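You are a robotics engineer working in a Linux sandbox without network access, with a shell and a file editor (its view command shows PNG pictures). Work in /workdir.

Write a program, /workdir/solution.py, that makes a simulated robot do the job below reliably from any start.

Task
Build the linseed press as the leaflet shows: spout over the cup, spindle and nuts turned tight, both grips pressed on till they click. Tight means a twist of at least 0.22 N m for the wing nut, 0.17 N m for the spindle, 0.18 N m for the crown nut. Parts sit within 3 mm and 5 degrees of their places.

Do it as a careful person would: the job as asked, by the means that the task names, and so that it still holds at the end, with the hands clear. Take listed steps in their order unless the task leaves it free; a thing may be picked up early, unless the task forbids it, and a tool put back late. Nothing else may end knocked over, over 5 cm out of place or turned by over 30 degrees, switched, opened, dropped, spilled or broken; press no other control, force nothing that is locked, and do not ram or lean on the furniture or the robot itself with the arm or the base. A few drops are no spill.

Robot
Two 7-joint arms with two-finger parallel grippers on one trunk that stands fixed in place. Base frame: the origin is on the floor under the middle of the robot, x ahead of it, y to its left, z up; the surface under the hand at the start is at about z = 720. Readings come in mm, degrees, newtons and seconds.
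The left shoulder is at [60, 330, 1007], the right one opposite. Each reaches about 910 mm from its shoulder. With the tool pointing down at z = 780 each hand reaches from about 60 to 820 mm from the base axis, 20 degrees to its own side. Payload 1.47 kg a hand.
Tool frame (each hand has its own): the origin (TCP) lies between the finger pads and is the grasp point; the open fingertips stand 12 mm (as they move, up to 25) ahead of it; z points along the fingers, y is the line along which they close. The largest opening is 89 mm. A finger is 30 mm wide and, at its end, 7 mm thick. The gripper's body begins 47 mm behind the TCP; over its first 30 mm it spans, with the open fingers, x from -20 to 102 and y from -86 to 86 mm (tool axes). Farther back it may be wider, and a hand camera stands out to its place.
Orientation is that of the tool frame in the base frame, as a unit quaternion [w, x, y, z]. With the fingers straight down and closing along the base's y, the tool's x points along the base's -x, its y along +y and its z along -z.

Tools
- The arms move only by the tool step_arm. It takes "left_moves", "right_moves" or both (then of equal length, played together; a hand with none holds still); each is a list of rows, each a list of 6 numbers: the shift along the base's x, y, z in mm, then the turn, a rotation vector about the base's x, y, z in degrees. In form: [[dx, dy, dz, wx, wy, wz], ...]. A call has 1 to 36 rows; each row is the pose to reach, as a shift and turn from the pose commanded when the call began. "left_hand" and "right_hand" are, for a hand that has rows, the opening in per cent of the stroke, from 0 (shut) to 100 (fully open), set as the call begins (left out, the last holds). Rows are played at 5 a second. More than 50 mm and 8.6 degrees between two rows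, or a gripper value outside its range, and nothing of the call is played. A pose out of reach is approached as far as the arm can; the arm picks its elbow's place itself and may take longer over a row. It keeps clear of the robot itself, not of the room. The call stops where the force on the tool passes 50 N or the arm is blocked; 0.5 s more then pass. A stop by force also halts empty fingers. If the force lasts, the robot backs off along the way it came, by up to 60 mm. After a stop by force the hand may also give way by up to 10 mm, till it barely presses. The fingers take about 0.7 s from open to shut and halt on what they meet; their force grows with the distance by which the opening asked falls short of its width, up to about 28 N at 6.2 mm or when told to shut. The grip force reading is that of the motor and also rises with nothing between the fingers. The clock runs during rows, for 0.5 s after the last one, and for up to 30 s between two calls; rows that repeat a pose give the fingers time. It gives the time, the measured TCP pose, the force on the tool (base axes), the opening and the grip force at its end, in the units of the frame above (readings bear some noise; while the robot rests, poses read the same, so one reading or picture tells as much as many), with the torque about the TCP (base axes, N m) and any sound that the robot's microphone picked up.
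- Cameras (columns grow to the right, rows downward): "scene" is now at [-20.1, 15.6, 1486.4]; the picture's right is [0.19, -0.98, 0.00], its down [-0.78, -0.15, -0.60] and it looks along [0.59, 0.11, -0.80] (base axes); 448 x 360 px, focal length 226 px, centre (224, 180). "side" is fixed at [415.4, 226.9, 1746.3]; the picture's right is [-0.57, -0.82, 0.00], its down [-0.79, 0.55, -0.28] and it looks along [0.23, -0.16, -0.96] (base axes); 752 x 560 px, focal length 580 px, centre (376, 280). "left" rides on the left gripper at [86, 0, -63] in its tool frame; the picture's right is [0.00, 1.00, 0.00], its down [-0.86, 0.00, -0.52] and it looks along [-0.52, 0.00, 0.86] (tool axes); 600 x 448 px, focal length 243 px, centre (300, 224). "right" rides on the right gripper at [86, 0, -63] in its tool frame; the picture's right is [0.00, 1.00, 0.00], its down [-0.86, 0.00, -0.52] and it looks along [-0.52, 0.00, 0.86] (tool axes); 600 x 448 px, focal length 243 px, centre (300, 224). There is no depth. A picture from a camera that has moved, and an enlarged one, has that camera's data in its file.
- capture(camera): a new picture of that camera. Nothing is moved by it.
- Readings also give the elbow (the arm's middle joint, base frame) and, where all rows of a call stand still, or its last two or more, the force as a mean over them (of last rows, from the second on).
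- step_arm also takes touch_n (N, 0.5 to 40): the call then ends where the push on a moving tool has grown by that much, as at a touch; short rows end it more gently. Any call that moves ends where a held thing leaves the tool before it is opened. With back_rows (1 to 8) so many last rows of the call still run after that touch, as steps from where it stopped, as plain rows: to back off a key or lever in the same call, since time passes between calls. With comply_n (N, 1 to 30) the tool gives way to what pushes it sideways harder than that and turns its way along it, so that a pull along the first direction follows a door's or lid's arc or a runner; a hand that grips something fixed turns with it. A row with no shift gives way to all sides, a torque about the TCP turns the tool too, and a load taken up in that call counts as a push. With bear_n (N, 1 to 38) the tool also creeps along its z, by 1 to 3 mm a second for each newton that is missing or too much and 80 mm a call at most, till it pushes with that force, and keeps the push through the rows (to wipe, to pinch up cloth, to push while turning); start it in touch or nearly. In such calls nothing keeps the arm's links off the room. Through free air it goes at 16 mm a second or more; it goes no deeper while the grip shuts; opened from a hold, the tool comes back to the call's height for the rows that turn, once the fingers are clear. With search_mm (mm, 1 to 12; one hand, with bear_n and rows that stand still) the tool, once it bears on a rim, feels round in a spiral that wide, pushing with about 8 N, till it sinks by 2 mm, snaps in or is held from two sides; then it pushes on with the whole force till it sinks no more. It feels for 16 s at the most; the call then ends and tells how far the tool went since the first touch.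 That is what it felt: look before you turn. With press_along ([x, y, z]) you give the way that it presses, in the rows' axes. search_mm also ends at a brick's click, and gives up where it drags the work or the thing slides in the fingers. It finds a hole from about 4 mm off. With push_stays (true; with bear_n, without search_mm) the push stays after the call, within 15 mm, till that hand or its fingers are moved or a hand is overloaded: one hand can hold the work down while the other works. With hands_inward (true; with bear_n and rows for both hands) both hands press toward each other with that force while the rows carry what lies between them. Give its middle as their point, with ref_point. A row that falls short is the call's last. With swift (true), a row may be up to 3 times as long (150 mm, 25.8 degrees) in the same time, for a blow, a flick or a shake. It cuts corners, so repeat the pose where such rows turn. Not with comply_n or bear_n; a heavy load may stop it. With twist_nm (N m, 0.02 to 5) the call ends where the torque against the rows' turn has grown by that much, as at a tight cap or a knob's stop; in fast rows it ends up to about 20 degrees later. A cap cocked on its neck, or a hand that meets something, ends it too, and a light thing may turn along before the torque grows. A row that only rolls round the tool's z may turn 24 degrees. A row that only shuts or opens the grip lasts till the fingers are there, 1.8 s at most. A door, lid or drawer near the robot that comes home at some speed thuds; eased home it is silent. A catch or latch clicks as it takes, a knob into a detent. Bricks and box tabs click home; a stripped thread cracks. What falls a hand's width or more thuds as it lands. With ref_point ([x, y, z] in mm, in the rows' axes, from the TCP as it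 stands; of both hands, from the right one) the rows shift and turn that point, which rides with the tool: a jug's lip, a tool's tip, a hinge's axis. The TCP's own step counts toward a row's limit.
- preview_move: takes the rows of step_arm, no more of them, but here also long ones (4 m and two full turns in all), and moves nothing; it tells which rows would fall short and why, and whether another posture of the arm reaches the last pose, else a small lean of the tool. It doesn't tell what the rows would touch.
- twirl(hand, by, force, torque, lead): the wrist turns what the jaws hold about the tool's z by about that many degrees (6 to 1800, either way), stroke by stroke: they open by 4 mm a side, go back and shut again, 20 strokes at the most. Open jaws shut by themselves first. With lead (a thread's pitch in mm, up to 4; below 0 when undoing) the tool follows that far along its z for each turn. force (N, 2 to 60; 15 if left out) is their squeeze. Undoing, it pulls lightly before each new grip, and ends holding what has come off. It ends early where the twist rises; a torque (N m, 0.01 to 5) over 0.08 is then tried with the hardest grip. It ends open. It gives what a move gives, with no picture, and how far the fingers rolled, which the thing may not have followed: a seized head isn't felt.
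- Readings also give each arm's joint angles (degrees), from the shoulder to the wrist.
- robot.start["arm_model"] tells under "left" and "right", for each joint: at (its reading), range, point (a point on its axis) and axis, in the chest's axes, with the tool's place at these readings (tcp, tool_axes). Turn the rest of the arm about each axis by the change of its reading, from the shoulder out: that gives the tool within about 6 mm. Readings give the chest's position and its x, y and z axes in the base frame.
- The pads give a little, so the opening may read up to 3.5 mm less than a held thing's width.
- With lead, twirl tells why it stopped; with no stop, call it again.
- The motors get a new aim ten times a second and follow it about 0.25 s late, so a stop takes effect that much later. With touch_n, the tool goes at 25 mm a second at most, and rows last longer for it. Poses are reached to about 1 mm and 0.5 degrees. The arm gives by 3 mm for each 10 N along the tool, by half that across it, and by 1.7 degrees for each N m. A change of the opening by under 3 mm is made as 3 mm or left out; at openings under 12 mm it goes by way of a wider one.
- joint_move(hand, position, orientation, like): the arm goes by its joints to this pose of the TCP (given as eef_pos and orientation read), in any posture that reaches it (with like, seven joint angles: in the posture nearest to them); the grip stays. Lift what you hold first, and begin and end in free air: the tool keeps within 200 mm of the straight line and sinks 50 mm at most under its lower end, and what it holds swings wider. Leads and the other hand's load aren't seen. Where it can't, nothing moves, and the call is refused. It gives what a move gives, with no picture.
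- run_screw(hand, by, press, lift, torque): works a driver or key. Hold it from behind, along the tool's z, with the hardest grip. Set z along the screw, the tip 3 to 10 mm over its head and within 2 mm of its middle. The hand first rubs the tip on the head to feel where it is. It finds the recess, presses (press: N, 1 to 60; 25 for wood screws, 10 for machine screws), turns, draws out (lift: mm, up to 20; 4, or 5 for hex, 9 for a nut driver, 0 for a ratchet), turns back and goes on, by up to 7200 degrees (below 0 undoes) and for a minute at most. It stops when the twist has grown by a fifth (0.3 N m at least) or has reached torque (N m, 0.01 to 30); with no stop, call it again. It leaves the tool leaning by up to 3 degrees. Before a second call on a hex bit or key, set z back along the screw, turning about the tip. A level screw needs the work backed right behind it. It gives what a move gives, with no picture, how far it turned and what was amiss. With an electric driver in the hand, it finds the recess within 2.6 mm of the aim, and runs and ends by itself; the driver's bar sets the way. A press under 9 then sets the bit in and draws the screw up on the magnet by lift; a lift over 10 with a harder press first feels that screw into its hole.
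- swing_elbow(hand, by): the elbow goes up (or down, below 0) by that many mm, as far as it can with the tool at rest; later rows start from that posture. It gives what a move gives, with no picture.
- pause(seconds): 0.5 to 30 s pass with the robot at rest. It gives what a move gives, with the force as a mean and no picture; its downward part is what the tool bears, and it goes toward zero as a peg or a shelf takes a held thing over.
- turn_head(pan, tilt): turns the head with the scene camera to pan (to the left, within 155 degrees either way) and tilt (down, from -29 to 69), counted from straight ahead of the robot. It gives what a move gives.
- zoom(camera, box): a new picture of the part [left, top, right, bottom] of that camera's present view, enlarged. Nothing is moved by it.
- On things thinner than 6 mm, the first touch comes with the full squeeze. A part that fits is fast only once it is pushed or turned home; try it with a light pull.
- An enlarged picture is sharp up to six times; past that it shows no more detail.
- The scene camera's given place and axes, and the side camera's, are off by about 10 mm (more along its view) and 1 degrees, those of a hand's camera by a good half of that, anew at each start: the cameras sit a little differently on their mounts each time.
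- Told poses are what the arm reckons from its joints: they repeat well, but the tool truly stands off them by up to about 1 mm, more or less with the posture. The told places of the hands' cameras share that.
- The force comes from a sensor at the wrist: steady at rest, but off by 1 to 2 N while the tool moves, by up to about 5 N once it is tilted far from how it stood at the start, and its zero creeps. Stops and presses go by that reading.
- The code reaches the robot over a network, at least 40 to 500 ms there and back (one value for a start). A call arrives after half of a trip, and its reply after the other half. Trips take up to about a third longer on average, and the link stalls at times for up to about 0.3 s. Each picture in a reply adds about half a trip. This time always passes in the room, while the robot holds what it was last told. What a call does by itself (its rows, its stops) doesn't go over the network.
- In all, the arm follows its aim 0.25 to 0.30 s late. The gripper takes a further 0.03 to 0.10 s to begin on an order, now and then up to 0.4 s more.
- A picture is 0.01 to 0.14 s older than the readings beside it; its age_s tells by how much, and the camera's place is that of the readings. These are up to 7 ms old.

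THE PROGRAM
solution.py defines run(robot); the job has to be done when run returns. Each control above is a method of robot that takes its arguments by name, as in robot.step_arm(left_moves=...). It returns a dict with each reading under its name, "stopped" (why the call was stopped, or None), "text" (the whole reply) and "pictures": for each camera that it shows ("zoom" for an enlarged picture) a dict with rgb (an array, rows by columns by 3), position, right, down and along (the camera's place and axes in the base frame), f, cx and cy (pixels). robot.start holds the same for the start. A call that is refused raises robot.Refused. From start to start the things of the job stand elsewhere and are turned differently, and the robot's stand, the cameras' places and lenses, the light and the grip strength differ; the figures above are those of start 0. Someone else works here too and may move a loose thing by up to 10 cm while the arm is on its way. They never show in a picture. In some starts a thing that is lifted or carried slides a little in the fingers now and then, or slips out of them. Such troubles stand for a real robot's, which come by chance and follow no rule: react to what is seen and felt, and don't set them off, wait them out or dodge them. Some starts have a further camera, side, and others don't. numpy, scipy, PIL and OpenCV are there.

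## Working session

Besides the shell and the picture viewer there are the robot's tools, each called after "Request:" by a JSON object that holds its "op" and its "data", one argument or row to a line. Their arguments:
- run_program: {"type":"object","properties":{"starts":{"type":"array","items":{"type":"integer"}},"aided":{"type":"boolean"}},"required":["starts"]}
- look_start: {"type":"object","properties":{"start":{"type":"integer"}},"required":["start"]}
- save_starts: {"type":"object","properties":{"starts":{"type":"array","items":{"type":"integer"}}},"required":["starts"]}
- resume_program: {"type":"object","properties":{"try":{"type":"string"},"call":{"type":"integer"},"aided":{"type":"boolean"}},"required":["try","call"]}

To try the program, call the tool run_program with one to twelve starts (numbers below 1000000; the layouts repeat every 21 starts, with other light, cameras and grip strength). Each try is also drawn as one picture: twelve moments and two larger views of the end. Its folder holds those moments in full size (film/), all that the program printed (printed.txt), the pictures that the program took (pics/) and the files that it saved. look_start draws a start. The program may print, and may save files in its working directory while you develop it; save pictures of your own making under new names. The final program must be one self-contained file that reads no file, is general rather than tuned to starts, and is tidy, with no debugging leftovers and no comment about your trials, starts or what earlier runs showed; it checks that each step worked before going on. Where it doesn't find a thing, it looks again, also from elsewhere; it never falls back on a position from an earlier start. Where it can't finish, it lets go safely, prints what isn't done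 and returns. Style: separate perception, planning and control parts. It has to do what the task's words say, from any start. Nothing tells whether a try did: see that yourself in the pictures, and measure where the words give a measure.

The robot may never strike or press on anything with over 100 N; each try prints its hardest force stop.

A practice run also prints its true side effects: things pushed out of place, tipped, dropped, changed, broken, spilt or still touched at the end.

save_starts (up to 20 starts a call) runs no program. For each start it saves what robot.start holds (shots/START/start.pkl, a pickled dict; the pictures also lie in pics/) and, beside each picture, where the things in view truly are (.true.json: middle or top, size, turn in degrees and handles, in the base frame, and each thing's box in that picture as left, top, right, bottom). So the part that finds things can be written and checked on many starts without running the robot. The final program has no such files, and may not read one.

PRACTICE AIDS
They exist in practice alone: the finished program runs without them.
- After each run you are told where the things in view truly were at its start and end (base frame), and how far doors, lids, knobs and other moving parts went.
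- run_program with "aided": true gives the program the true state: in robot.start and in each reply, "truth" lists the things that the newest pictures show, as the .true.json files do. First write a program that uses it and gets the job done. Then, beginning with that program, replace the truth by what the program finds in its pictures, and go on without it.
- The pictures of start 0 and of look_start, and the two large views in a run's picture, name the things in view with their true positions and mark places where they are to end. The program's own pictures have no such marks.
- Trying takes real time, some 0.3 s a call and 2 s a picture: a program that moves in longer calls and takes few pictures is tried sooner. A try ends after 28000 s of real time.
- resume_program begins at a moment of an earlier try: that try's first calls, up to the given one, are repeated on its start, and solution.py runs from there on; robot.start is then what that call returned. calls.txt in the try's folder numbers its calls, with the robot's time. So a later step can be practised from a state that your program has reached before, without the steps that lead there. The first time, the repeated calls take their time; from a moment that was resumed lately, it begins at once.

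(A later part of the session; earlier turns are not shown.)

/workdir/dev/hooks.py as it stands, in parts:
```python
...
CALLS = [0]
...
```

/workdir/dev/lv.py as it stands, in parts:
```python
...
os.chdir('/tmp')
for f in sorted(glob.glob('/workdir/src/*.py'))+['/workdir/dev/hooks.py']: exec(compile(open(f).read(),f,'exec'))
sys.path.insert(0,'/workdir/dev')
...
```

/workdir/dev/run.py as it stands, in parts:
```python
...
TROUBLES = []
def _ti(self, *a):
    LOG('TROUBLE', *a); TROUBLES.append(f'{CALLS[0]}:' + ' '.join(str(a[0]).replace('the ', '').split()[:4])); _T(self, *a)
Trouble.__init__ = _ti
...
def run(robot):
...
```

```bash
cd /workdir && N=75 W=230 ./lg 026_start5 756 845 | grep -v genexpr; for s in 1 2 4 5; do ls -l --time-style=full-iso runs/014_start$s/ck_* | awk '{printf "%s %s | ", substr($7,1,8), $9}' | sed 's#runs/014_start./##g'; echo; done
```

```text
[756] 1413.1 s l 1x[0.09 0.62 -14.99 0.11 0.06 0.24] {hand: 43.9} -> [518.4 322.8 786.6] F [0.3 -0.4 -0.5] w 38.7 gf 0.1 
[757] 1415.7 s l 9x[-0. -0. -40.] {touch_n: 5} -> [519.1 322.2 746.9] F [0.5 -0.5 -0.7] w 38.7 
[758] 1417.2 s l 1x[0. 0. 0.] {hand: 0.0} -> [518.9 322.2 746.9] F [0.6 -0.5 -0.6] w 22.4 gf 22.9 
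[759] 1419.2 s l 6x[0. 0. 55.] -> [517.9 322.5 801.5] F [0.4 -0.5 -0.8] w 22.4 
[760] 1420.3 s l 1x[0. 0. 30.] -> [517.5 322.0 831.3] F [0.1 -0.5 -0.6] w 22.4 
[761] 1423.8 J l {position: [520.4 212.6 831.9]} -> [520.5 212.6 831.9] F [-0.5 0.2 -0.2] w 22.4 [21 12 3 130 -47 43 -64] 
[762] 1424.8 s l 1x[0. 0. 30.] -> [519.8 212.5 861.8] F [-0.6 0.2 -0.1] w 22.4 
[763] 1426.4 J l {position: [486.5 95.4 1001.3]} -> [486.3 95.7 1001.7] F [-0.5 0.2 0.3] w 22.4 [29 4 13 110 -32 74 -71] 
[764] FIT look_at_press base 0.85 n=189 at [592.9 42.1 720.7] d [-2.5 -1. 0.2] w [0. 0. -0.6]
[765] 1429.5 s l 9x[146.15 -83.57 0.27 0. -0. -0.58] -> [632.9 11.8 1002.3] F [-0.4 0.0 0.2] w 22.4 
[766] FIT look_in_hand grip 0.74 n=323 at [641.9 24.5 965.4] d [0.1 0. -0.] w [0.1 -0. 0.]
[767] FIT line_up bar 0.78 n=514 at [593. 42.9 917.] d [0.5 0.7 0.3] w [0. 0. 0.6]
[768] 1432.4 s l 5x[0.61 1.19 -14.68 -0.09 0.01 -0.] -> [633.3 12.6 987.3] F [-0.4 0.1 0.0] w 22.4 
[769] 1435.0 s l 9x[-0. 0. -13.] {touch_n: 4} -> [633.2 12.7 973.7] F [-0.6 0.2 0.2] w 22.4 
[770] 1437.6 s l 9x[-0. 0. -13.] {touch_n: 4} -> [632.9 12.5 966.8] F [-0.6 0.2 1.0] w 22.4 [33 40 11 64 -37 82 -76] STOP touch; the commanded pose now lies on the rows line as far along as the tool got 
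[770] LOWER 1.9 (short 6)
[771] 1438.8 s l 1x[0. 0. 0.] {hand: 39.4} -> [632.9 12.5 966.6] F [-0.4 0.1 0.3] w 34.8 gf 0.0 
[772] 1440.5 s l 4x[0. 0. 40.] -> [633.2 13.1 1006.7] F [-0.5 0.2 0.0] w 34.8 
[773] 1443.0 J l {position: [642.1 25.7 1025.8]} -> [642.4 26.1 1025.4] F [0.0 -0.3 -0.6] w 34.8 [26 44 2 43 -2 93 -2] 
[774] 1444.5 s l 3x[0. 0. 0.] -> [642.4 26.1 1025.6] F [-0.1 -0.3 -0.3] w 34.8 
[775] FIT reach_for grip 0.88 n=319 at [642. 25.4 930.] d [-0.1 -0.3 -4.] w [-0.2 -0. -0.]
[776] 1446.3 s l 1x[0. 0. 0.] {hand: 0.0} -> [642.4 26.0 1025.5] F [-0.1 -0.1 -0.3] w 0.0 gf 18.5 
[777] 1448.0 s l 4x[-0.12 -0.21 -31.01] -> [641.7 25.7 994.4] F [-0.2 0.1 0.0] w 0.0 
[778] 1450.5 s l 12x[0. 0. -18.] {touch_n: 4} -> [642.4 25.6 988.6] F [-0.4 0.1 0.1] w 0.0 [26 41 3 54 -2 84 -2] STOP touch; the commanded pose now lies on the rows line as far along as the tool got 
[779] 1451.7 s l 2x[0. 0. -2.] -> [642.4 25.6 988.5] F [-0.3 0.1 2.3] w 0.0 
[780] 1453.0 s l 2x[0. 0. -2.] -> [642.4 25.6 988.4] F [-0.5 0.2 4.5] w 0.0 
[781] 1454.2 s l 2x[0. 0. -2.] -> [642.5 25.5 988.4] F [-1.2 0.7 6.8] w 0.0 
[782] 1455.5 s l 2x[0. 0. -2.] -> [642.6 25.5 988.3] F [-1.8 1.0 9.1] w 0.0 
[783] 1456.7 s l 2x[0. 0. -2.] -> [642.5 25.4 988.2] F [-1.3 1.2 11.1] w 0.0 
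[784] 1457.9 s l 2x[0. 0. -2.] -> [642.7 25.1 987.9] F [-1.2 1.2 13.0] w 0.0 
[785] 1459.1 s l 2x[0. 0. -2.] -> [641.9 25.7 987.1] F [-5.0 2.7 15.1] w 0.0 heard: snap
[786] 1460.3 s l 2x[0. 0. -2.] -> [641.9 25.7 987.1] F [-5.9 3.2 17.9] w 0.0 
[787] 1461.5 s l 2x[0. 0. -2.] -> [641.9 25.7 987.1] F [-6.4 3.6 20.2] w 0.0 
[788] 1462.8 s l 2x[0. 0. -2.] -> [641.9 25.7 987.0] F [-7.0 3.8 22.8] M [0.11 0.15 -0.01] w 0.0 
[789] 1464.0 s l 2x[0. 0. -2.] -> [641.9 25.7 987.0] F [-7.8 4.3 25.0] M [0.12 0.17 -0.01] w 0.0 
[790] 1465.3 s l 2x[0. 0. -2.] -> [641.9 25.7 987.0] F [-9.0 5.1 27.4] M [0.08 0.17 -0.02] w 0.0 
[791] 1466.5 s l 2x[0. 0. -2.] -> [641.9 25.7 986.9] F [-9.8 5.5 29.7] M [0.12 0.23 -0.03] w 0.0 
[792] 1467.7 s l 2x[0. 0. -2.] -> [641.9 25.7 986.9] F [-11.0 6.2 32.0] M [0.14 0.26 -0.03] w 0.0 
[793] 1470.0 s l 7x[-0.45 -0.11 61.19 0.11 -0.03 0.13] -> [641.0 25.9 1021.5] F [-0.2 0.0 -0.3] w 0.0 
[794] 1471.4 s l 1x[0. 0. 0.] {hand: 56.3} -> [641.1 26.0 1021.3] F [-0.1 0.0 -0.4] w 50.1 gf 0.0 
[794] TROUBLE the grip has not clicked
[795] 1472.6 s l 1x[0. 0. 0.] {hand: 72.2} -> [641.1 26.0 1021.3] F [-0.2 0.1 -0.4] w 64.0 gf 0.1 
[796] 1474.7 s l 4x[0. 0. 35.] -> [640.1 26.8 1056.9] F [-0.2 0.3 -0.2] w 64.0 
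[797] 1476.7 s l 1x[-22.15 11.59 0.] -> [620.3 37.7 1055.6] F [-0.2 0.1 -0.4] w 64.0 
[798] 1478.4 J l {position: [642.1 25.7 1025.8]} -> [642.7 25.8 1025.3] F [-0.6 -0.1 -0.5] w 64.0 [27 44 0 43 0 93 -2] 
[799] 1479.8 s l 3x[0. 0. 0.] -> [642.8 26.1 1025.6] F [-0.4 0.1 -0.4] w 64.0 
[800] FIT reach_for grip 0.90 n=316 at [641.9 25.3 928.8] d [-0.2 -0.3 -5.1] w [-0.2 0.1 -0.]
[801] 1482.6 s l 1x[0. 0. 0.] {hand: 0.0} -> [641.9 26.0 1025.8] F [-0.1 -0.1 -0.4] w 0.0 gf 17.3 
[802] 1484.2 s l 4x[-0.15 -0.26 -32.15] -> [641.6 25.0 994.1] F [-0.2 -0.1 -0.1] w 0.0 
[803] 1486.6 s l 12x[0. -0. -18.] {touch_n: 4} -> [641.8 25.1 987.1] F [-0.6 0.3 0.4] w 0.0 [27 41 0 55 0 84 -2] STOP touch; the commanded pose now lies on the rows line as far along as the tool got 
[804] 1487.8 s l 2x[0. 0. -2.] -> [641.7 25.1 987.0] F [-0.6 0.7 2.5] w 0.0 
[805] 1489.1 s l 2x[0. 0. -2.] -> [641.7 25.1 987.0] F [-1.4 1.0 4.6] w 0.0 
[806] 1490.3 s l 2x[0. 0. -2.] -> [641.7 25.1 987.0] F [-2.4 1.6 6.9] w 0.0 
[807] 1491.5 s l 2x[0. 0. -2.] -> [641.7 25.1 987.0] F [-3.5 2.2 9.2] w 0.0 
[808] 1492.7 s l 2x[0. 0. -2.] -> [641.7 25.1 986.9] F [-4.4 2.7 11.5] w 0.0 
[809] 1493.9 s l 2x[0. 0. -2.] -> [641.7 25.1 986.9] F [-5.2 3.2 14.1] w 0.0 
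[810] 1495.2 s l 2x[0. 0. -2.] -> [641.7 25.2 986.9] F [-6.0 3.6 16.7] w 0.0 
[811] 1496.4 s l 2x[0. 0. -2.] -> [641.7 25.2 986.9] F [-6.6 3.7 18.9] w 0.0 
[812] 1497.7 s l 2x[0. 0. -2.] -> [641.7 25.2 986.8] F [-7.2 4.2 21.5] M [0.03 0.15 -0.01] w 0.0 
[813] 1498.9 s l 2x[0. 0. -2.] -> [641.7 25.2 986.8] F [-8.1 4.7 23.8] M [0.04 0.16 -0.01] w 0.0 
[814] 1500.1 s l 2x[0. 0. -2.] -> [641.7 25.2 986.8] F [-9.1 5.3 26.0] M [0.04 0.2 -0.01] w 0.0 
[815] 1501.4 s l 2x[0. 0. -2.] -> [641.7 25.2 986.8] F [-10.1 5.7 28.3] M [0.08 0.23 -0.01] w 0.0 
[816] 1502.6 s l 2x[0. 0. -2.] -> [641.7 25.1 986.7] F [-11.3 6.5 30.6] M [0.06 0.24 -0.02] w 0.0 
[817] 1503.8 s l 2x[0. 0. -2.] -> [641.8 25.1 986.7] F [-12.2 7.0 32.8] M [0.11 0.29 -0.03] w 0.0 
[818] 1506.0 s l 7x[0.11 0.34 61.55 0.11 -0.03 0.02] -> [641.7 25.8 1020.4] F [-0.4 0.2 -0.9] w 0.0 
[819] 1507.4 s l 1x[0. 0. 0.] {hand: 56.3} -> [641.8 25.9 1020.1] F [-0.4 0.2 -0.9] w 50.4 gf 0.0 
[819] TROUBLE the grip has not clicked
[820] 1508.6 s l 1x[0. 0. 0.] {hand: 72.5} -> [641.8 25.9 1020.1] F [-0.3 0.2 -0.9] w 64.4 gf 0.1 
[821] 1511.0 s l 4x[0. 0. 35.] -> [640.7 27.5 1055.3] F [-0.2 0.0 -0.3] w 64.4 
[822] 1512.3 s l 1x[-22.15 11.59 0.] -> [619.8 37.7 1055.3] F [-0.1 0.1 -0.5] w 64.4 
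[823] 1513.6 J l {position: [642.1 25.7 1025.8]} -> [641.9 25.3 1025.5] F [-0.1 0.3 -0.7] w 64.4 [28 44 0 44 0 92 -2] 
[824] 1515.0 s l 3x[0. 0. 0.] -> [642.2 26.0 1025.8] F [-0.3 0.2 -0.4] w 64.4 
[825] FIT reach_for grip 0.91 n=316 at [642.1 25.6 928.9] d [0. -0.1 -5.1] w [-0.1 0. -0.]
[826] 1517.2 s l 1x[0. 0. 0.] {hand: 0.0} -> [642.2 25.9 1025.8] F [-0.2 0.3 -0.6] w 0.0 gf 18.6 
[827] 1518.8 s l 4x[0.02 -0.03 -32.05] -> [641.9 25.7 994.2] F [-0.1 0.0 -0.3] w 0.0 
13:20:08 ck_105.pkl | 13:20:42 ck_127.pkl | 13:22:12 ck_211.pkl | 13:18:50 ck_46.pkl | 13:19:15 ck_64.pkl | 13:19:40 ck_83.pkl | 
13:21:40 ck_187.pkl | 13:22:12 ck_211.pkl | 13:23:10 ck_274.pkl | 13:18:49 ck_46.pkl | 13:19:16 ck_64.pkl | 13:19:45 ck_84.pkl | 
13:21:19 ck_147.pkl | 13:18:56 ck_46.pkl | 13:19:29 ck_64.pkl | 
13:20:26 ck_103.pkl | 13:21:01 ck_125.pkl | 13:21:50 ck_147.pkl | 13:23:25 ck_172.pkl | 13:23:48 ck_192.pkl | 13:24:17 ck_213.pkl | 13:25:52 ck_237.pkl | 13:26:49 ck_259.pkl | 13:27:40 ck_280.pkl | 13:28:19 ck_302.pkl | 13:29:13 ck_325.pkl | 13:18:56 ck_46.pkl | 13:19:26 ck_64.pkl | 13:19:57 ck_83.pkl | 
```

```bash
cd /workdir && grep -n "TROUBLES.append" dev/hooks.py && python3 - <<'E'
s=open('dev/hooks.py').read()
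s=s.replace("; TROUBLES.append(f'{CALLS[0]}:'", "; 'found no way' in str(a[0]) or TROUBLES.append(f'{CALLS[0]}:'")
open('dev/hooks.py','w').write(s)
E
grep -n "TROUBLES.append" dev/hooks.py | cut -c1-150; diff -rq src /tmp/src_026; ./mk '{"troubles":7}'
```

```text
Files src/d_detect.py and /tmp/src_026/d_detect.py differ
Files src/f_planning.py and /tmp/src_026/f_planning.py differ
Files src/h_arms.py and /tmp/src_026/h_arms.py differ
Files src/j_steps.py and /tmp/src_026/j_steps.py differ
Files src/l_fitter.py and /tmp/src_026/l_fitter.py differ
```

```bash
cd /workdir && grep -n "TROUBLES" dev/hooks.py | cut -c1-170; grep -c "" dev/hooks.py; ls dev
```

```text
46
c4.py
cb.pkl
cfg.json
dv.py
e4.py
e5.py
f1.py
f3.py
fing.pkl
fing2.pkl
g0.py
hooks.py
lv.py
mon.sh
mont.py
pm.py
pp.py
r1.py
run.py
sv.py
w1.py
w2.py
w3.py
xl.py
```

```bash
cd /workdir && python3 - <<'E'
s=open('dev/run.py').read()
assert "; TROUBLES.append(f'{CALLS[0]}:'" in s
s=s.replace("; TROUBLES.append(f'{CALLS[0]}:'", "; 'found no way' in str(a[0]) or TROUBLES.append(f'{CALLS[0]}:'")
open('dev/run.py','w').write(s)
E
./mk '{"troubles":7}'
```

```text
(no output)
```

Request:
{"op": "run_program", "data": {
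  "starts": [0,1,2,3,4,5,6,7,8,9,10,11],
  "aided": true
}}

```text
start 0: the program ran to its end; ended at 372 s after 285 calls; force stops 0; side effects: none; picture: runs/027_start0/film.png
truly, at the start (base frame, mm): press base middle [603.0, 36.0, 811.0], turned -90.0 degrees; catch cup middle [485.0, 421.0, 736.0], turned 159.0 degrees; drip pan middle [717.0, 446.0, 729.0], turned 99.0 degrees; drain plate middle [526.0, 345.0, 726.0], turned 82.0 degrees; cage ring middle [651.0, 297.0, 731.0], turned -98.0 degrees; cage ring middle [774.0, 86.0, 731.0], turned -46.0 degrees; cage ring middle [765.0, 173.0, 731.0], turned -89.0 degrees; linseed puck middle [771.0, 0.0, 732.0], turned -164.0 degrees; press piston middle [819.0, -68.0, 738.0], turned 173.0 degrees; crosshead middle [665.0, -177.0, 732.0], turned -90.0 degrees; pillar middle [727.0, -110.0, 794.0], turned -90.0 degrees; thick washer middle [463.0, -198.0, 723.0], turned 54.0 degrees; pillar middle [727.0, -230.0, 794.0], turned -90.0 degrees; thick washer middle [485.0, -59.0, 723.0], turned 74.0 degrees; turning bar middle [377.0, 82.0, 734.0], turned 39.0 degrees; wing nut middle [422.0, -39.0, 730.0], turned 55.0 degrees
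truly, at the end (base frame, mm): press base middle [603.0, 36.0, 811.0], turned -90.0 degrees; catch cup middle [550.0, 36.0, 751.0], turned 132.0 degrees; drip pan middle [617.0, 36.0, 781.0], turned -90.0 degrees; drain plate middle [628.0, 36.0, 782.0], turned 43.0 degrees; cage ring middle [628.0, 37.0, 787.0], turned -107.0 degrees; cage ring middle [629.0, 38.0, 823.0], turned 44.0 degrees; cage ring middle [629.0, 37.0, 805.0], turned 1.0 degrees; linseed puck middle [628.0, 37.0, 800.0], turned 167.0 degrees; press piston middle [819.0, -68.0, 738.0], turned 173.0 degrees; crosshead middle [665.0, -177.0, 732.0], turned -90.0 degrees; pillar middle [727.0, -110.0, 794.0], turned -90.0 degrees; thick washer middle [463.0, -198.0, 723.0], turned 54.0 degrees; pillar middle [727.0, -230.0, 794.0], turned -90.0 degrees; thick washer middle [485.0, -59.0, 723.0], turned 74.0 degrees; turning bar middle [377.0, 82.0, 734.0], turned 39.0 degrees; wing nut middle [422.0, -39.0, 730.0], turned 55.0 degrees
done 7 calls 285 cpu 59 wall 498 ['91:plate is not where', '134:ring slipped out of', '240:fingers met something beside', '262:fingers met something beside', '279:there is no way', '281:there is no way', '283:there is no way', '285:there is no way']

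start 1: the program ran to its end; ended at 538 s after 385 calls; force stops 0; side effects: none; picture: runs/027_start1/film.png
truly, at the start (base frame, mm): press base middle [537.0, 45.0, 811.0], turned -90.0 degrees; catch cup middle [362.0, 160.0, 736.0], turned 12.0 degrees; drip pan middle [708.0, 242.0, 729.0], turned -80.0 degrees; drain plate middle [320.0, 56.0, 726.0], turned 164.0 degrees; cage ring middle [298.0, 271.0, 731.0], turned -78.0 degrees; cage ring middle [535.0, 227.0, 731.0], turned 134.0 degrees; cage ring middle [468.0, 320.0, 731.0], turned -9.0 degrees; linseed puck middle [774.0, -48.0, 732.0], turned -65.0 degrees; press piston middle [755.0, -270.0, 738.0], turned 156.0 degrees; crosshead middle [678.0, 50.0, 732.0], turned 102.0 degrees; pillar middle [685.0, -83.0, 794.0], turned -92.0 degrees; thick washer middle [516.0, -193.0, 723.0], turned -180.0 degrees; pillar middle [681.0, -203.0, 794.0], turned -92.0 degrees; thick washer middle [363.0, -100.0, 723.0], turned 84.0 degrees; turning bar middle [588.0, -163.0, 734.0], turned 75.0 degrees; wing nut middle [371.0, -248.0, 730.0], turned -30.0 degrees
truly, at the end (base frame, mm): press base middle [537.0, 45.0, 811.0], turned -90.0 degrees; catch cup middle [484.0, 45.0, 751.0], turned 27.0 degrees; drip pan middle [550.0, 45.0, 781.0], turned -89.0 degrees; drain plate middle [562.0, 45.0, 782.0], turned 150.0 degrees; cage ring middle [564.0, 45.0, 805.0], turned -106.0 degrees; cage ring middle [565.0, 45.0, 823.0], turned 104.0 degrees; cage ring middle [563.0, 45.0, 787.0], turned -23.0 degrees; linseed puck middle [563.0, 45.0, 800.0], turned -35.0 degrees; press piston middle [565.0, 45.0, 830.0], turned -179.0 degrees; crosshead middle [562.0, 45.0,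 872.0], turned 90.0 degrees; pillar middle [562.0, -23.0, 798.0], turned -91.0 degrees; thick washer middle [516.0, -193.0, 723.0], turned -180.0 degrees; pillar middle [561.0, 113.0, 798.0], turned -32.0 degrees; thick washer middle [562.0, 112.0, 881.0], turned 89.0 degrees; turning bar middle [588.0, -163.0, 734.0], turned 75.0 degrees; wing nut middle [371.0, -248.0, 730.0], turned -30.0 degrees
done 12 calls 385 cpu 53 wall 771 ['71:fingers met something beside', '224:piston slipped out of', '266:piston does not sit', '281:piston does not sit', '379:there is no way', '381:there is no way', '383:there is no way', '385:there is no way']

start 2: the program ran to its end; ended at 585 s after 408 calls; force stops 0; side effects: none; picture: runs/027_start2/film.png
truly, at the start (base frame, mm): press base middle [620.0, 23.0, 811.0], turned -88.0 degrees; catch cup middle [397.0, -22.0, 736.0], turned 139.0 degrees; drip pan middle [575.0, 204.0, 729.0], turned -125.0 degrees; drain plate middle [509.0, 385.0, 726.0], turned 171.0 degrees; cage ring middle [724.0, 203.0, 731.0], turned 148.0 degrees; cage ring middle [618.0, 345.0, 731.0], turned 165.0 degrees; cage ring middle [440.0, 156.0, 731.0], turned 53.0 degrees; linseed puck middle [771.0, 0.0, 732.0], turned 88.0 degrees; press piston middle [532.0, -167.0, 738.0], turned -97.0 degrees; crosshead middle [616.0, -233.0, 732.0], turned -95.0 degrees; pillar middle [709.0, -139.0, 794.0], turned -89.0 degrees; thick washer middle [519.0, -260.0, 723.0], turned -101.0 degrees; pillar middle [711.0, -259.0, 794.0], turned -89.0 degrees; thick washer middle [427.0, -154.0, 723.0], turned -87.0 degrees; turning bar middle [867.0, -228.0, 734.0], turned -160.0 degrees; wing nut middle [306.0, -128.0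, 730.0], turned -34.0 degrees
truly, at the end (base frame, mm): press base middle [620.0, 23.0, 811.0], turned -88.0 degrees; catch cup middle [566.0, 21.0, 751.0], turned 111.0 degrees; drip pan middle [633.0, 24.0, 781.0], turned -88.0 degrees; drain plate middle [645.0, 25.0, 782.0], turned 129.0 degrees; cage ring middle [646.0, 24.0, 805.0], turned 117.0 degrees; cage ring middle [645.0, 25.0, 787.0], turned 123.0 degrees; cage ring middle [647.0, 24.0, 823.0], turned 56.0 degrees; linseed puck middle [645.0, 25.0, 800.0], turned 104.0 degrees; press piston middle [647.0, 24.0, 830.0], turned -79.0 degrees; crosshead middle [645.0, 24.0, 872.0], turned -88.0 degrees; pillar middle [642.0, 92.0, 797.0], turned -57.0 degrees; thick washer middle [519.0, -260.0, 723.0], turned -101.0 degrees; pillar middle [648.0, -44.0, 797.0], turned -43.0 degrees; thick washer middle [643.0, 91.0, 881.0], turned -56.0 degrees; turning bar middle [867.0, -228.0, 734.0], turned -160.0 degrees; wing nut middle [306.0, -128.0, 730.0], turned -34.0 degrees
done 12 calls 408 cpu 51 wall 746 ['144:puck has slid in', '150:puck has slid in', '156:puck has slid in', '169:puck is not where', '364:crosshead does not go', '370:crosshead has slid in', '406:there is no way', '408:there is no way']

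start 3: the program ran to its end; ended at 1175 s after 623 calls; force stops 0; side effects: none; picture: runs/027_start3/film.png
truly, at the start (base frame, mm): press base middle [601.0, -105.0, 811.0], turned -91.0 degrees; catch cup middle [565.0, 248.0, 736.0], turned -87.0 degrees; drip pan middle [750.0, 67.0, 729.0], turned -71.0 degrees; drain plate middle [507.0, 155.0, 726.0], turned 6.0 degrees; cage ring middle [414.0, 138.0, 731.0], turned -124.0 degrees; cage ring middle [762.0, -37.0, 731.0], turned -95.0 degrees; cage ring middle [668.0, 189.0, 731.0], turned -43.0 degrees; linseed puck middle [789.0, -156.0, 732.0], turned -167.0 degrees; press piston middle [438.0, -42.0, 738.0], turned -46.0 degrees; crosshead middle [649.0, -322.0, 732.0], turned -88.0 degrees; pillar middle [734.0, -272.0, 794.0], turned -94.0 degrees; thick washer middle [370.0, -429.0, 723.0], turned -92.0 degrees; pillar middle [727.0, -392.0, 794.0], turned -94.0 degrees; thick washer middle [519.0, -239.0, 723.0], turned 6.0 degrees; turning bar middle [533.0, -323.0, 734.0], turned -168.0 degrees; wing nut middle [419.0, -129.0, 730.0], turned -98.0 degrees
truly, at the end (base frame, mm): press base middle [597.0, -112.0, 811.0], turned -97.0 degrees; catch cup middle [544.0, -107.0, 751.0], turned -98.0 degrees; drip pan middle [610.0, -114.0, 781.0], turned -97.0 degrees; drain plate middle [622.0, -116.0, 782.0], turned -16.0 degrees; cage ring middle [622.0, -117.0, 787.0], turned -158.0 degrees; cage ring middle [624.0, -116.0, 823.0], turned -56.0 degrees; cage ring middle [623.0, -116.0, 805.0], turned -58.0 degrees; linseed puck middle [622.0, -116.0, 800.0], turned -166.0 degrees; press piston middle [624.0, -117.0, 830.0], turned -29.0 degrees; crosshead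 middle [622.0, -115.0, 872.0], turned -97.0 degrees; pillar middle [615.0, -183.0, 797.0], turned -85.0 degrees; thick washer middle [629.0, -47.0, 881.0], turned 110.0 degrees; pillar middle [630.0, -47.0, 797.0], turned -59.0 degrees; thick washer middle [614.0, -183.0, 881.0], turned 70.0 degrees; turning bar middle [533.0, -323.0, 734.0], turned -168.0 degrees; wing nut middle [630.0, -48.0, 895.0], turned -153.0 degrees
done 15 calls 622 cpu 46 wall 1961 ['559:spindle is not properly', '568:spindle is not properly', '577:spindle is not properly', '586:spindle is not properly', '595:spindle is not properly', '604:spindle is not properly', '613:spindle is not properly', '622:spindle is not properly']

start 4: the program ran to its end; ended at 1734 s after 904 calls; force stops 0; side effects: none; picture: runs/027_start4/film.png
truly, at the start (base frame, mm): press base middle [537.0, -55.0, 811.0], turned -90.0 degrees; catch cup middle [335.0, 260.0, 736.0], turned -119.0 degrees; drip pan middle [701.0, 10.0, 729.0], turned 96.0 degrees; drain plate middle [252.0, 193.0, 726.0], turned -63.0 degrees; cage ring middle [463.0, 167.0, 731.0], turned 78.0 degrees; cage ring middle [340.0, 108.0, 731.0], turned -49.0 degrees; cage ring middle [639.0, 122.0, 731.0], turned -72.0 degrees; linseed puck middle [728.0, 188.0, 732.0], turned 170.0 degrees; press piston middle [398.0, -70.0, 738.0], turned 136.0 degrees; crosshead middle [354.0, -199.0, 732.0], turned -104.0 degrees; pillar middle [684.0, -221.0, 794.0], turned -93.0 degrees; thick washer middle [536.0, -338.0, 723.0], turned -82.0 degrees; pillar middle [677.0, -341.0, 794.0], turned -93.0 degrees; thick washer middle [686.0, -88.0, 723.0], turned -127.0 degrees; turning bar middle [477.0, -246.0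, 734.0], turned 30.0 degrees; wing nut middle [418.0, -321.0, 730.0], turned 12.0 degrees
truly, at the end (base frame, mm): press base middle [537.0, -55.0, 811.0], turned -90.0 degrees; catch cup middle [483.0, -55.0, 751.0], turned -164.0 degrees; drip pan middle [551.0, -55.0, 781.0], turned -91.0 degrees; drain plate middle [563.0, -56.0, 782.0], turned -87.0 degrees; cage ring middle [565.0, -57.0, 823.0], turned 69.0 degrees; cage ring middle [565.0, -57.0, 805.0], turned -54.0 degrees; cage ring middle [564.0, -56.0, 787.0], turned -112.0 degrees; linseed puck middle [565.0, -57.0, 800.0], turned -86.0 degrees; press piston middle [565.0, -58.0, 830.0], turned 133.0 degrees; crosshead middle [562.0, -55.0, 872.0], turned -90.0 degrees; pillar middle [562.0, 13.0, 797.0], turned -74.0 degrees; pillar middle [562.0, -123.0, 797.0], turned -75.0 degrees; thick washer middle [563.0, -123.0, 881.0], turned -141.0 degrees; turning bar middle [562.0, -55.0, 930.0], turned 18.0 degrees; wing nut middle [562.0, 13.0, 894.0], turned 8.0 degrees; wing nut middle [562.0, -123.0, 894.0], turned 174.0 degrees
The press is built.
done 20 calls 902 cpu 67 wall 3161 ['96:plate slipped out of', '283:pillar does not go', '562:spindle slipped out of', '829:grip has to be']

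start 5: the program ran to its end; ended at 616 s after 346 calls; force stops 0; side effects: lp pillar0 is still touched; picture: runs/027_start5/film.png
truly, at the start (base frame, mm): press base middle [569.0, 43.0, 811.0], turned -91.0 degrees; catch cup middle [450.0, 272.0, 736.0], turned -147.0 degrees; drip pan middle [741.0, 189.0, 729.0], turned 174.0 degrees; drain plate middle [700.0, 390.0, 726.0], turned -176.0 degrees; cage ring middle [326.0, 230.0, 731.0], turned 92.0 degrees; cage ring middle [614.0, 244.0, 731.0], turned 67.0 degrees; cage ring middle [665.0, 467.0, 731.0], turned 167.0 degrees; linseed puck middle [517.0, 191.0, 732.0], turned 81.0 degrees; press piston middle [379.0, -215.0, 738.0], turned 125.0 degrees; crosshead middle [594.0, -212.0, 732.0], turned -50.0 degrees; pillar middle [710.0, -129.0, 794.0], turned -82.0 degrees; thick washer middle [648.0, -107.0, 723.0], turned 63.0 degrees; pillar middle [727.0, -247.0, 794.0], turned -82.0 degrees; thick washer middle [447.0, -99.0, 723.0], turned 20.0 degrees; turning bar middle [451.0, 26.0, 734.0], turned 90.0 degrees; wing nut middle [459.0, -199.0, 730.0], turned 141.0 degrees
truly, at the end (base frame, mm): press base middle [569.0, 43.0, 811.0], turned -91.0 degrees; catch cup middle [515.0, 44.0, 751.0], turned -160.0 degrees; drip pan middle [581.0, 43.0, 781.0], turned -91.0 degrees; drain plate middle [593.0, 43.0, 782.0], turned 154.0 degrees; cage ring middle [594.0, 44.0, 787.0], turned 76.0 degrees; cage ring middle [595.0, 43.0, 823.0], turned 36.0 degrees; cage ring middle [595.0, 43.0, 805.0], turned 105.0 degrees; linseed puck middle [594.0, 44.0, 800.0], turned 79.0 degrees; press piston middle [595.0, 43.0, 830.0], turned 154.0 degrees; crosshead middle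 [594.0, -212.0, 732.0], turned -50.0 degrees; pillar middle [595.0, 111.0, 835.0], turned -136.0 degrees; thick washer middle [648.0, -107.0, 723.0], turned 63.0 degrees; pillar middle [727.0, -247.0, 794.0], turned -82.0 degrees; thick washer middle [447.0, -99.0, 723.0], turned 20.0 degrees; turning bar middle [451.0, 26.0, 734.0], turned 90.0 degrees; wing nut middle [459.0, -199.0, 730.0], turned 141.0 degrees
done 8 calls 346 cpu 46 wall 909 ['54:cup slipped out of', '114:plate is not properly', '280:pillar does not go', '291:pillar does not go', '302:pillar does not go', '315:pillar has moved', '335:pillar does not go', '346:pillar does not go']

start 6: the program ran to its end; ended at 466 s after 297 calls; force stops 0; side effects: none; picture: runs/027_start6/film.png
truly, at the start (base frame, mm): press base middle [600.0, -39.0, 811.0], turned -93.0 degrees; catch cup middle [568.0, 198.0, 736.0], turned 138.0 degrees; drip pan middle [757.0, 150.0, 729.0], turned 30.0 degrees; drain plate middle [492.0, 274.0, 726.0], turned 106.0 degrees; cage ring middle [411.0, 326.0, 731.0], turned -64.0 degrees; cage ring middle [684.0, 305.0, 731.0], turned -79.0 degrees; cage ring middle [786.0, -26.0, 731.0], turned 25.0 degrees; linseed puck middle [713.0, -193.0, 732.0], turned 2.0 degrees; press piston middle [502.0, -328.0, 738.0], turned -14.0 degrees; crosshead middle [916.0, -244.0, 732.0], turned 112.0 degrees; pillar middle [648.0, -193.0, 794.0], turned -91.0 degrees; thick washer middle [565.0, -374.0, 723.0], turned -154.0 degrees; pillar middle [645.0, -313.0, 794.0], turned -91.0 degrees; thick washer middle [477.0, -58.0, 723.0], turned 97.0 degrees; turning bar middle [579.0, -262.0, 734.0], turned -84.0 degrees; wing nut middle [364.0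, -40.0, 730.0], turned -142.0 degrees
truly, at the end (base frame, mm): press base middle [600.0, -39.0, 811.0], turned -93.0 degrees; catch cup middle [547.0, -36.0, 751.0], turned 135.0 degrees; drip pan middle [614.0, -39.0, 781.0], turned -93.0 degrees; drain plate middle [625.0, -40.0, 782.0], turned 88.0 degrees; cage ring middle [627.0, -39.0, 805.0], turned -114.0 degrees; cage ring middle [626.0, -39.0, 787.0], turned -98.0 degrees; cage ring middle [627.0, -39.0, 823.0], turned -9.0 degrees; linseed puck middle [626.0, -38.0, 800.0], turned 107.0 degrees; press piston middle [627.0, -39.0, 830.0], turned 13.0 degrees; crosshead middle [916.0, -244.0, 732.0], turned 112.0 degrees; pillar middle [630.0, 28.0, 797.0], turned -78.0 degrees; thick washer middle [565.0, -374.0, 723.0], turned -154.0 degrees; pillar middle [621.0, -108.0, 797.0], turned -64.0 degrees; thick washer middle [477.0, -58.0, 723.0], turned 97.0 degrees; turning bar middle [579.0, -262.0, 734.0], turned -84.0 degrees; wing nut middle [364.0, -40.0, 730.0], turned -142.0 degrees
done 10 calls 297 cpu 59 wall 632 ['116:ring is not properly', '285:there is no way', '287:there is no way', '289:there is no way', '291:there is no way', '293:there is no way', '295:there is no way', '297:there is no way']

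start 7: the program ran to its end; ended at 503 s after 359 calls; force stops 0; side effects: none; picture: runs/027_start7/film.png
truly, at the start (base frame, mm): press base middle [575.0, 43.0, 811.0], turned -88.0 degrees; catch cup middle [405.0, -20.0, 736.0], turned 126.0 degrees; drip pan middle [778.0, 198.0, 729.0], turned 21.0 degrees; drain plate middle [564.0, 205.0, 726.0], turned -153.0 degrees; cage ring middle [523.0, 313.0, 731.0], turned -63.0 degrees; cage ring middle [409.0, 405.0, 731.0], turned 179.0 degrees; cage ring middle [640.0, 278.0, 731.0], turned 99.0 degrees; linseed puck middle [750.0, 23.0, 732.0], turned -18.0 degrees; press piston middle [505.0, -182.0, 738.0], turned 74.0 degrees; crosshead middle [371.0, -272.0, 732.0], turned 103.0 degrees; pillar middle [747.0, -68.0, 794.0], turned -99.0 degrees; thick washer middle [433.0, 66.0, 723.0], turned 179.0 degrees; pillar middle [727.0, -187.0, 794.0], turned -100.0 degrees; thick washer middle [474.0, -108.0, 723.0], turned -27.0 degrees; turning bar middle [597.0, -208.0, 734.0], turned 95.0 degrees; wing nut middle [724.0, -258.0, 730.0], turned 44.0 degrees
truly, at the end (base frame, mm): press base middle [575.0, 43.0, 811.0], turned -88.0 degrees; catch cup middle [521.0, 41.0, 751.0], turned 158.0 degrees; drip pan middle [588.0, 44.0, 781.0], turned -88.0 degrees; drain plate middle [600.0, 45.0, 782.0], turned 113.0 degrees; cage ring middle [602.0, 44.0, 823.0], turned -95.0 degrees; cage ring middle [600.0, 45.0, 787.0], turned 151.0 degrees; cage ring middle [601.0, 44.0, 805.0], turned 55.0 degrees; linseed puck middle [600.0, 46.0, 800.0], turned 179.0 degrees; press piston middle [601.0, 44.0, 830.0], turned 92.0 degrees; crosshead middle [371.0, -272.0, 732.0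], turned 103.0 degrees; pillar middle [747.0, -68.0, 794.0], turned -99.0 degrees; thick washer middle [433.0, 66.0, 723.0], turned 179.0 degrees; pillar middle [727.0, -187.0, 794.0], turned -100.0 degrees; thick washer middle [474.0, -108.0, 723.0], turned -27.0 degrees; turning bar middle [597.0, -208.0, 734.0], turned 95.0 degrees; wing nut middle [724.0, -258.0, 730.0], turned 44.0 degrees
done 7 calls 359 cpu 62 wall 599 ['110:plate slipped out of', '155:ring slipped out of', '284:piston does not sit', '299:piston does not sit', '314:piston does not sit', '329:piston does not sit', '344:piston does not sit', '359:piston does not sit']

start 8: the program ran to its end; ended at 565 s after 311 calls; force stops 0; side effects: lp board tipped; picture: runs/027_start8/film.png
truly, at the start (base frame, mm): press base middle [545.0, 106.0, 811.0], turned -89.0 degrees; catch cup middle [683.0, 338.0, 736.0], turned 6.0 degrees; drip pan middle [720.0, 233.0, 729.0], turned 105.0 degrees; drain plate middle [311.0, 102.0, 726.0], turned 12.0 degrees; cage ring middle [697.0, 96.0, 731.0], turned -9.0 degrees; cage ring middle [450.0, 305.0, 731.0], turned 102.0 degrees; cage ring middle [575.0, 337.0, 731.0], turned 102.0 degrees; linseed puck middle [533.0, 432.0, 732.0], turned 25.0 degrees; press piston middle [731.0, 2.0, 738.0], turned 97.0 degrees; crosshead middle [749.0, -175.0, 732.0], turned 88.0 degrees; pillar middle [677.0, -110.0, 794.0], turned -90.0 degrees; thick washer middle [354.0, -209.0, 723.0], turned -84.0 degrees; pillar middle [677.0, -230.0, 794.0], turned -90.0 degrees; thick washer middle [324.0, -90.0, 723.0], turned 164.0 degrees; turning bar middle [547.0, -144.0, 734.0], turned -85.0 degrees; wing nut middle [607.0, -78.0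, 730.0], turned 113.0 degrees
truly, at the end (base frame, mm): press base middle [545.0, 107.0, 811.0], turned -89.0 degrees; catch cup middle [492.0, 105.0, 751.0], turned -8.0 degrees; drip pan middle [557.0, 107.0, 781.0], turned -90.0 degrees; drain plate middle [569.0, 107.0, 782.0], turned -1.0 degrees; cage ring middle [570.0, 105.0, 805.0], turned -23.0 degrees; cage ring middle [570.0, 105.0, 823.0], turned 58.0 degrees; cage ring middle [569.0, 106.0, 787.0], turned 58.0 degrees; linseed puck middle [568.0, 106.0, 800.0], turned -34.0 degrees; press piston middle [570.0, 105.0, 830.0], turned 96.0 degrees; crosshead middle [752.0, -173.0, 732.0], turned 89.0 degrees; pillar middle [569.0, 175.0, 797.0], turned -73.0 degrees; thick washer middle [354.0, -209.0, 723.0], turned -84.0 degrees; pillar middle [652.0, -230.0, 736.0], turned -44.0 degrees; thick washer middle [324.0, -90.0, 723.0], turned 164.0 degrees; turning bar middle [547.0, -144.0, 734.0], turned -85.0 degrees; wing nut middle [607.0, -78.0, 730.0], turned 113.0 degrees
done 9 calls 311 cpu 61 wall 687 ['156:ring has moved', '256:pillar slipped out of', '283:pillar is not properly', '303:pillar has moved', '305:there is no way', '307:there is no way', '309:there is no way', '311:there is no way']

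start 9: the program ran to its end; ended at 592 s after 364 calls; force stops 0; side effects: none; picture: runs/027_start9/film.png
truly, at the start (base frame, mm): press base middle [587.0, 45.0, 811.0], turned -90.0 degrees; catch cup middle [585.0, 199.0, 736.0], turned -116.0 degrees; drip pan middle [755.0, 230.0, 729.0], turned -41.0 degrees; drain plate middle [517.0, 275.0, 726.0], turned -5.0 degrees; cage ring middle [661.0, 412.0, 731.0], turned 70.0 degrees; cage ring middle [378.0, 370.0, 731.0], turned 55.0 degrees; cage ring middle [762.0, 408.0, 731.0], turned -123.0 degrees; linseed puck middle [617.0, 293.0, 732.0], turned -39.0 degrees; press piston middle [720.0, 27.0, 738.0], turned -134.0 degrees; crosshead middle [651.0, -191.0, 732.0], turned -81.0 degrees; pillar middle [733.0, -137.0, 794.0], turned -81.0 degrees; thick washer middle [747.0, -75.0, 723.0], turned -157.0 degrees; pillar middle [751.0, -255.0, 794.0], turned -81.0 degrees; thick washer middle [354.0, -317.0, 723.0], turned 148.0 degrees; turning bar middle [783.0, 41.0, 734.0], turned -90.0 degrees; wing nut middle [464.0, -125.0, 730.0], turned -105.0 degrees
truly, at the end (base frame, mm): press base middle [587.0, 45.0, 811.0], turned -90.0 degrees; catch cup middle [534.0, 44.0, 751.0], turned -116.0 degrees; drip pan middle [600.0, 45.0, 781.0], turned -90.0 degrees; drain plate middle [612.0, 44.0, 782.0], turned -19.0 degrees; cage ring middle [613.0, 44.0, 805.0], turned -13.0 degrees; cage ring middle [613.0, 44.0, 787.0], turned 40.0 degrees; cage ring middle [613.0, 44.0, 823.0], turned 152.0 degrees; linseed puck middle [613.0, 43.0, 800.0], turned -87.0 degrees; press piston middle [614.0, 44.0, 830.0], turned -133.0 degrees; crosshead middle [612.0, 46.0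, 872.0], turned -90.0 degrees; pillar middle [612.0, 113.0, 797.0], turned -49.0 degrees; thick washer middle [747.0, -75.0, 723.0], turned -157.0 degrees; pillar middle [613.0, -23.0, 797.0], turned -87.0 degrees; thick washer middle [611.0, 113.0, 881.0], turned -151.0 degrees; turning bar middle [783.0, 41.0, 734.0], turned -90.0 degrees; wing nut middle [464.0, -125.0, 730.0], turned -105.0 degrees
done 12 calls 364 cpu 48 wall 907 ['212:piston does not go', '279:crosshead is not properly', '354:there is no way', '356:there is no way', '358:there is no way', '360:there is no way', '362:there is no way', '364:there is no way']

start 10: the program ran to its end; ended at 663 s after 350 calls; force stops 0; side effects: lp pillar1 is still touched; picture: runs/027_start10/film.png
truly, at the start (base frame, mm): press base middle [585.0, -62.0, 811.0], turned -89.0 degrees; catch cup middle [353.0, 242.0, 736.0], turned 78.0 degrees; drip pan middle [723.0, 231.0, 729.0], turned 129.0 degrees; drain plate middle [484.0, 380.0, 726.0], turned 161.0 degrees; cage ring middle [798.0, -20.0, 731.0], turned 95.0 degrees; cage ring middle [788.0, 80.0, 731.0], turned 18.0 degrees; cage ring middle [381.0, 48.0, 731.0], turned -113.0 degrees; linseed puck middle [534.0, 198.0, 732.0], turned 101.0 degrees; press piston middle [720.0, -83.0, 738.0], turned 5.0 degrees; crosshead middle [557.0, -259.0, 732.0], turned -112.0 degrees; pillar middle [749.0, -217.0, 794.0], turned -93.0 degrees; thick washer middle [640.0, -334.0, 723.0], turned -150.0 degrees; pillar middle [743.0, -336.0, 794.0], turned -93.0 degrees; thick washer middle [649.0, -233.0, 723.0], turned -79.0 degrees; turning bar middle [373.0, -142.0, 734.0], turned -65.0 degrees; wing nut middle [816.0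, -206.0, 730.0], turned 123.0 degrees
truly, at the end (base frame, mm): press base middle [585.0, -62.0, 811.0], turned -89.0 degrees; catch cup middle [531.0, -63.0, 751.0], turned 34.0 degrees; drip pan middle [599.0, -61.0, 781.0], turned -90.0 degrees; drain plate middle [611.0, -61.0, 782.0], turned 116.0 degrees; cage ring middle [612.0, -60.0, 823.0], turned 96.0 degrees; cage ring middle [612.0, -60.0, 805.0], turned 35.0 degrees; cage ring middle [611.0, -60.0, 787.0], turned -115.0 degrees; linseed puck middle [612.0, -59.0, 800.0], turned 70.0 degrees; press piston middle [611.0, -60.0, 830.0], turned 19.0 degrees; crosshead middle [557.0, -259.0, 732.0], turned -112.0 degrees; pillar middle [609.0, 6.0, 797.0], turned -59.0 degrees; thick washer middle [640.0, -334.0, 723.0], turned -150.0 degrees; pillar middle [611.0, -130.0, 825.0], turned -163.0 degrees; thick washer middle [649.0, -233.0, 723.0], turned -79.0 degrees; turning bar middle [373.0, -142.0, 734.0], turned -65.0 degrees; wing nut middle [816.0, -206.0, 730.0], turned 123.0 degrees
done 9 calls 350 cpu 40 wall 1259 ['237:pillar does not go', '249:pillar does not go', '283:pillar does not go', '293:pillar does not go', '305:pillar does not go', '318:pillar has moved', '339:pillar does not go', '350:pillar does not go']

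start 11: the program ran to its end; ended at 129 s after 79 calls; force stops 0; side effects: none; picture: runs/027_start11/film.png
truly, at the start (base frame, mm): press base middle [580.0, -19.0, 811.0], turned 170.0 degrees; catch cup middle [756.0, 158.0, 736.0], turned 18.0 degrees; drip pan middle [896.0, -154.0, 729.0], turned -86.0 degrees; drain plate middle [382.0, 105.0, 726.0], turned 96.0 degrees; cage ring middle [615.0, 331.0, 731.0], turned -94.0 degrees; cage ring middle [754.0, -88.0, 731.0], turned 153.0 degrees; cage ring middle [701.0, 247.0, 731.0], turned 86.0 degrees; linseed puck middle [530.0, 197.0, 732.0], turned -173.0 degrees; press piston middle [418.0, -250.0, 738.0], turned 67.0 degrees; crosshead middle [652.0, -217.0, 732.0], turned -84.0 degrees; pillar middle [738.0, -231.0, 794.0], turned -96.0 degrees; thick washer middle [629.0, -378.0, 723.0], turned -36.0 degrees; pillar middle [727.0, -350.0, 794.0], turned -96.0 degrees; thick washer middle [511.0, -217.0, 723.0], turned 21.0 degrees; turning bar middle [343.0, -364.0, 734.0], turned 107.0 degrees; wing nut middle [916.0, -259.0, 730.0], turned 133.0 degrees
truly, at the end (base frame, mm): press base middle [580.0, -19.0, 811.0], turned 170.0 degrees; catch cup middle [589.0, 34.0, 751.0], turned -22.0 degrees; drip pan middle [896.0, -154.0, 729.0], turned -86.0 degrees; drain plate middle [382.0, 105.0, 726.0], turned 96.0 degrees; cage ring middle [615.0, 331.0, 731.0], turned -94.0 degrees; cage ring middle [754.0, -88.0, 731.0], turned 153.0 degrees; cage ring middle [701.0, 247.0, 731.0], turned 86.0 degrees; linseed puck middle [530.0, 197.0, 732.0], turned -173.0 degrees; press piston middle [418.0, -250.0, 738.0], turned 67.0 degrees; crosshead middle [652.0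, -217.0, 732.0], turned -84.0 degrees; pillar middle [738.0, -231.0, 794.0], turned -96.0 degrees; thick washer middle [629.0, -378.0, 723.0], turned -36.0 degrees; pillar middle [727.0, -350.0, 794.0], turned -96.0 degrees; thick washer middle [511.0, -217.0, 723.0], turned 21.0 degrees; turning bar middle [343.0, -364.0, 734.0], turned 107.0 degrees; wing nut middle [916.0, -259.0, 730.0], turned 133.0 degrees
done 1 calls 79 cpu 29 wall 183 ['65:there is no way', '67:there is no way', '69:there is no way', '71:there is no way', '73:there is no way', '75:there is no way', '77:there is no way', '79:there is no way']
```

```bash
cd /workdir; awk 'NR%6==1' /tmp/mon.txt | cut -c1-110 | head -16; for s in 0 1 2 3 4 5 6 7 8 9 10 11; do ls -l --time-style=full-iso runs/027_start$s/ck_* | awk '{print substr($7,1,8)}' | sort | sed -n '1p;$p' | tr '\n' ' '; echo $s; done
```

```text
17:25:35 0.00 273 66.6 12464 python3.13| 0.3 16284 python3.13| 0.2 13728 process_api|
17:31:35 2.23 2394 12.3 198108 python3.13|11.3 235060 python3.13|10.4 246808 python3.13|
17:37:35 0.39 2022  8.9 249236 python3.13| 8.1 246484 python3.13| 7.8 235416 python3.13|
17:43:36 0.11 911  4.2 251772 python3.13| 4.0 200560 python3.13| 3.8 243236 python3.13|
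17:49:36 0.01 698  3.1 251812 python3.13| 3.0 200560 python3.13| 0.3 16288 python3.13|
17:55:36 0.00 682  2.5 251844 python3.13| 2.4 200588 python3.13| 0.3 16288 python3.13|
18:01:36 0.07 497  2.5 201044 python3.13| 0.3 16288 python3.13| 0.2 14924 process_api|
18:07:36 0.08 468  2.2 201072 python3.13| 0.3 16288 python3.13| 0.2 14924 process_api|
18:13:36 0.02 465  2.0 201104 python3.13| 0.3 16288 python3.13| 0.2 14924 process_api|
18:19:36 0.02 340  0.3 16288 python3.13| 0.2 14952 process_api| 0.2 0 kdamond.0|
18:25:37 0.05 285  0.3 16288 python3.13| 0.2 13852 process_api| 0.2 0 kdamond.0|
18:31:37 0.00 285  0.3 16288 python3.13| 0.2 13852 process_api| 0.2 0 kdamond.0|
18:37:37 0.00 285  0.3 16288 python3.13| 0.2 13852 process_api| 0.2 0 kdamond.0|
18:43:37 0.00 284  0.3 16288 python3.13| 0.2 13852 process_api| 0.0 0 kworker/0:2-events|
18:49:37 0.00 284  0.3 16288 python3.13| 0.2 13852 process_api| 0.0 0 kworker/0:2-virtio_vsock|
17:28:49 17:35:22 0
17:28:36 17:39:38 1
17:27:50 17:38:59 2
17:28:51 17:59:48 3
17:28:31 18:19:13 4
17:28:45 17:41:57 5
17:28:50 17:37:38 6
17:28:37 17:36:45 7
17:28:30 17:38:00 8
17:28:40 17:41:55 9
17:28:52 17:48:05 10
17:28:19 17:29:35 11
```

```bash
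cd /workdir && N=60 W=210 ./lg 027_start0 225 285 'FIT|PLAN|TROUBLE|STEP|STOP|HINTS|STOCK'
```

```text
[225] FIT look_at_press base 0.88 n=441 at [627.7 36. 720.9] d [-0.6 0.5 0.4] w [0. 0. 0.1]
[227] FIT look_in_hand ring 0.81 n=1537 at [628.1 38.5 838.7] d [0.1 0.1 1.4] w [-0.3 0.2 0.]
[228] FIT line_up ring 0.88 n=1078 at [628.8 38. 796.] d [1. -0.1 0.2] w [0. 0. 0.]
[230] 296.6 s l 9x[-0. 0. -13.] {touch_n: 4} -> [625.8 32.1 838.2] F [0.0 0.1 0.2] w 58.8 [32 41 -2 81 -11 59 96] STOP touch; the commanded pose now lies on the rows line as far along as the tool got 
[233] FIT check ring 0.84 n=1393 at [629.4 38. 814.] d [0.6 -0. 0.2] w [-0.2 0. -0.]
[233] =========== STEP 7 piston cpu 41 wall 403
[233] PLAN piston 1.1s (left 20.2 lean 45 45 tcp [11.0 0.0 53.0] w 24 from [819.0 -68.0 722.0] to [629.0 38.0 814.0] 0 31.0 36.0)
[233] PLAN piston 1.2s (left 21.1 lean 45 45 tcp [11.0 0.0 51.0] w 24 from [819.0 -68.0 722.0] to [490.0 300.0 720.0] 0 31.0 36.0)
[238] FIT look_at piston 0.92 n=392 at [818. -67.5 720.8] d [-0.7 0.4 -1.2] w [0. 0. 0.]
[240] 310.3 s l 9x[-0. 0. -40.] {touch_n: 5} -> [816.7 -67.9 831.7] F [-0.4 0.4 -0.4] w 31.1 [27 69 1 54 5 9 -7] STOP the arm was blocked (forearm on something outside); the left forearm leant on something up t
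[240] TROUBLE the fingers met something beside the piston
[249] TAKE_STOCK {piston: 1}
[249] HINTS [[818.0 -66.0 720.0] [885.0 60.0 720.0] [939.0 136.0 720.0] [939.0 42.0 720.0] [865.0 135.0 720.0]]
[255] FIT identify piston spot [818.01 -65.74 720.] 0.85 n=682 mid [818.07 -67.4 738.99] lean 0
[255] PLAN piston 1.0s (left 18.5 lean 45 45 tcp [5.0 0.0 53.0] w 24 from [818.0 -67.0 721.0] to [629.0 38.0 814.0] 0 31.0 36.0)
[255] PLAN piston 1.2s (left 19.2 lean 45 45 tcp [5.0 0.0 51.0] w 24 from [818.0 -67.0 721.0] to [490.0 300.0 720.0] 0 31.0 36.0)
[260] FIT look_at piston 0.93 n=428 at [818.1 -67.5 721.] d [-0.1 -0.1 -0.] w [0. 0. 0.]
[262] 338.1 s l 10x[0.1 0.17 -40.] {touch_n: 5} -> [823.2 -70.7 832.2] F [-0.3 0.0 0.1] w 30.7 [28 71 0 50 5 10 -8] STOP the arm was blocked (forearm on something outside); the left forearm leant on something u
[262] TROUBLE the fingers met something beside the piston
[272] TAKE_STOCK {piston: 1}
[272] HINTS [[818.0 -66.0 720.0] [885.0 60.0 720.0] [939.0 135.0 720.0] [939.0 41.0 720.0] [865.0 135.0 720.0]]
[279] FIT identify piston spot [818.12 -66.22 720.] 0.85 n=682 mid [818.24 -67.52 738.72] lean 0
[279] PLAN piston 0.9s None
[279] PLAN piston 1.1s None
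[279] TROUBLE there is no way to take the piston
[281] PLAN piston 0.9s None
[281] PLAN piston 1.2s None
[281] TROUBLE there is no way to take the piston
[283] PLAN piston 0.9s None
[283] PLAN piston 1.1s None
[283] TROUBLE there is no way to take the piston
[285] PLAN piston 0.9s None
[285] PLAN piston 1.1s None
[285] TROUBLE there is no way to take the piston
```

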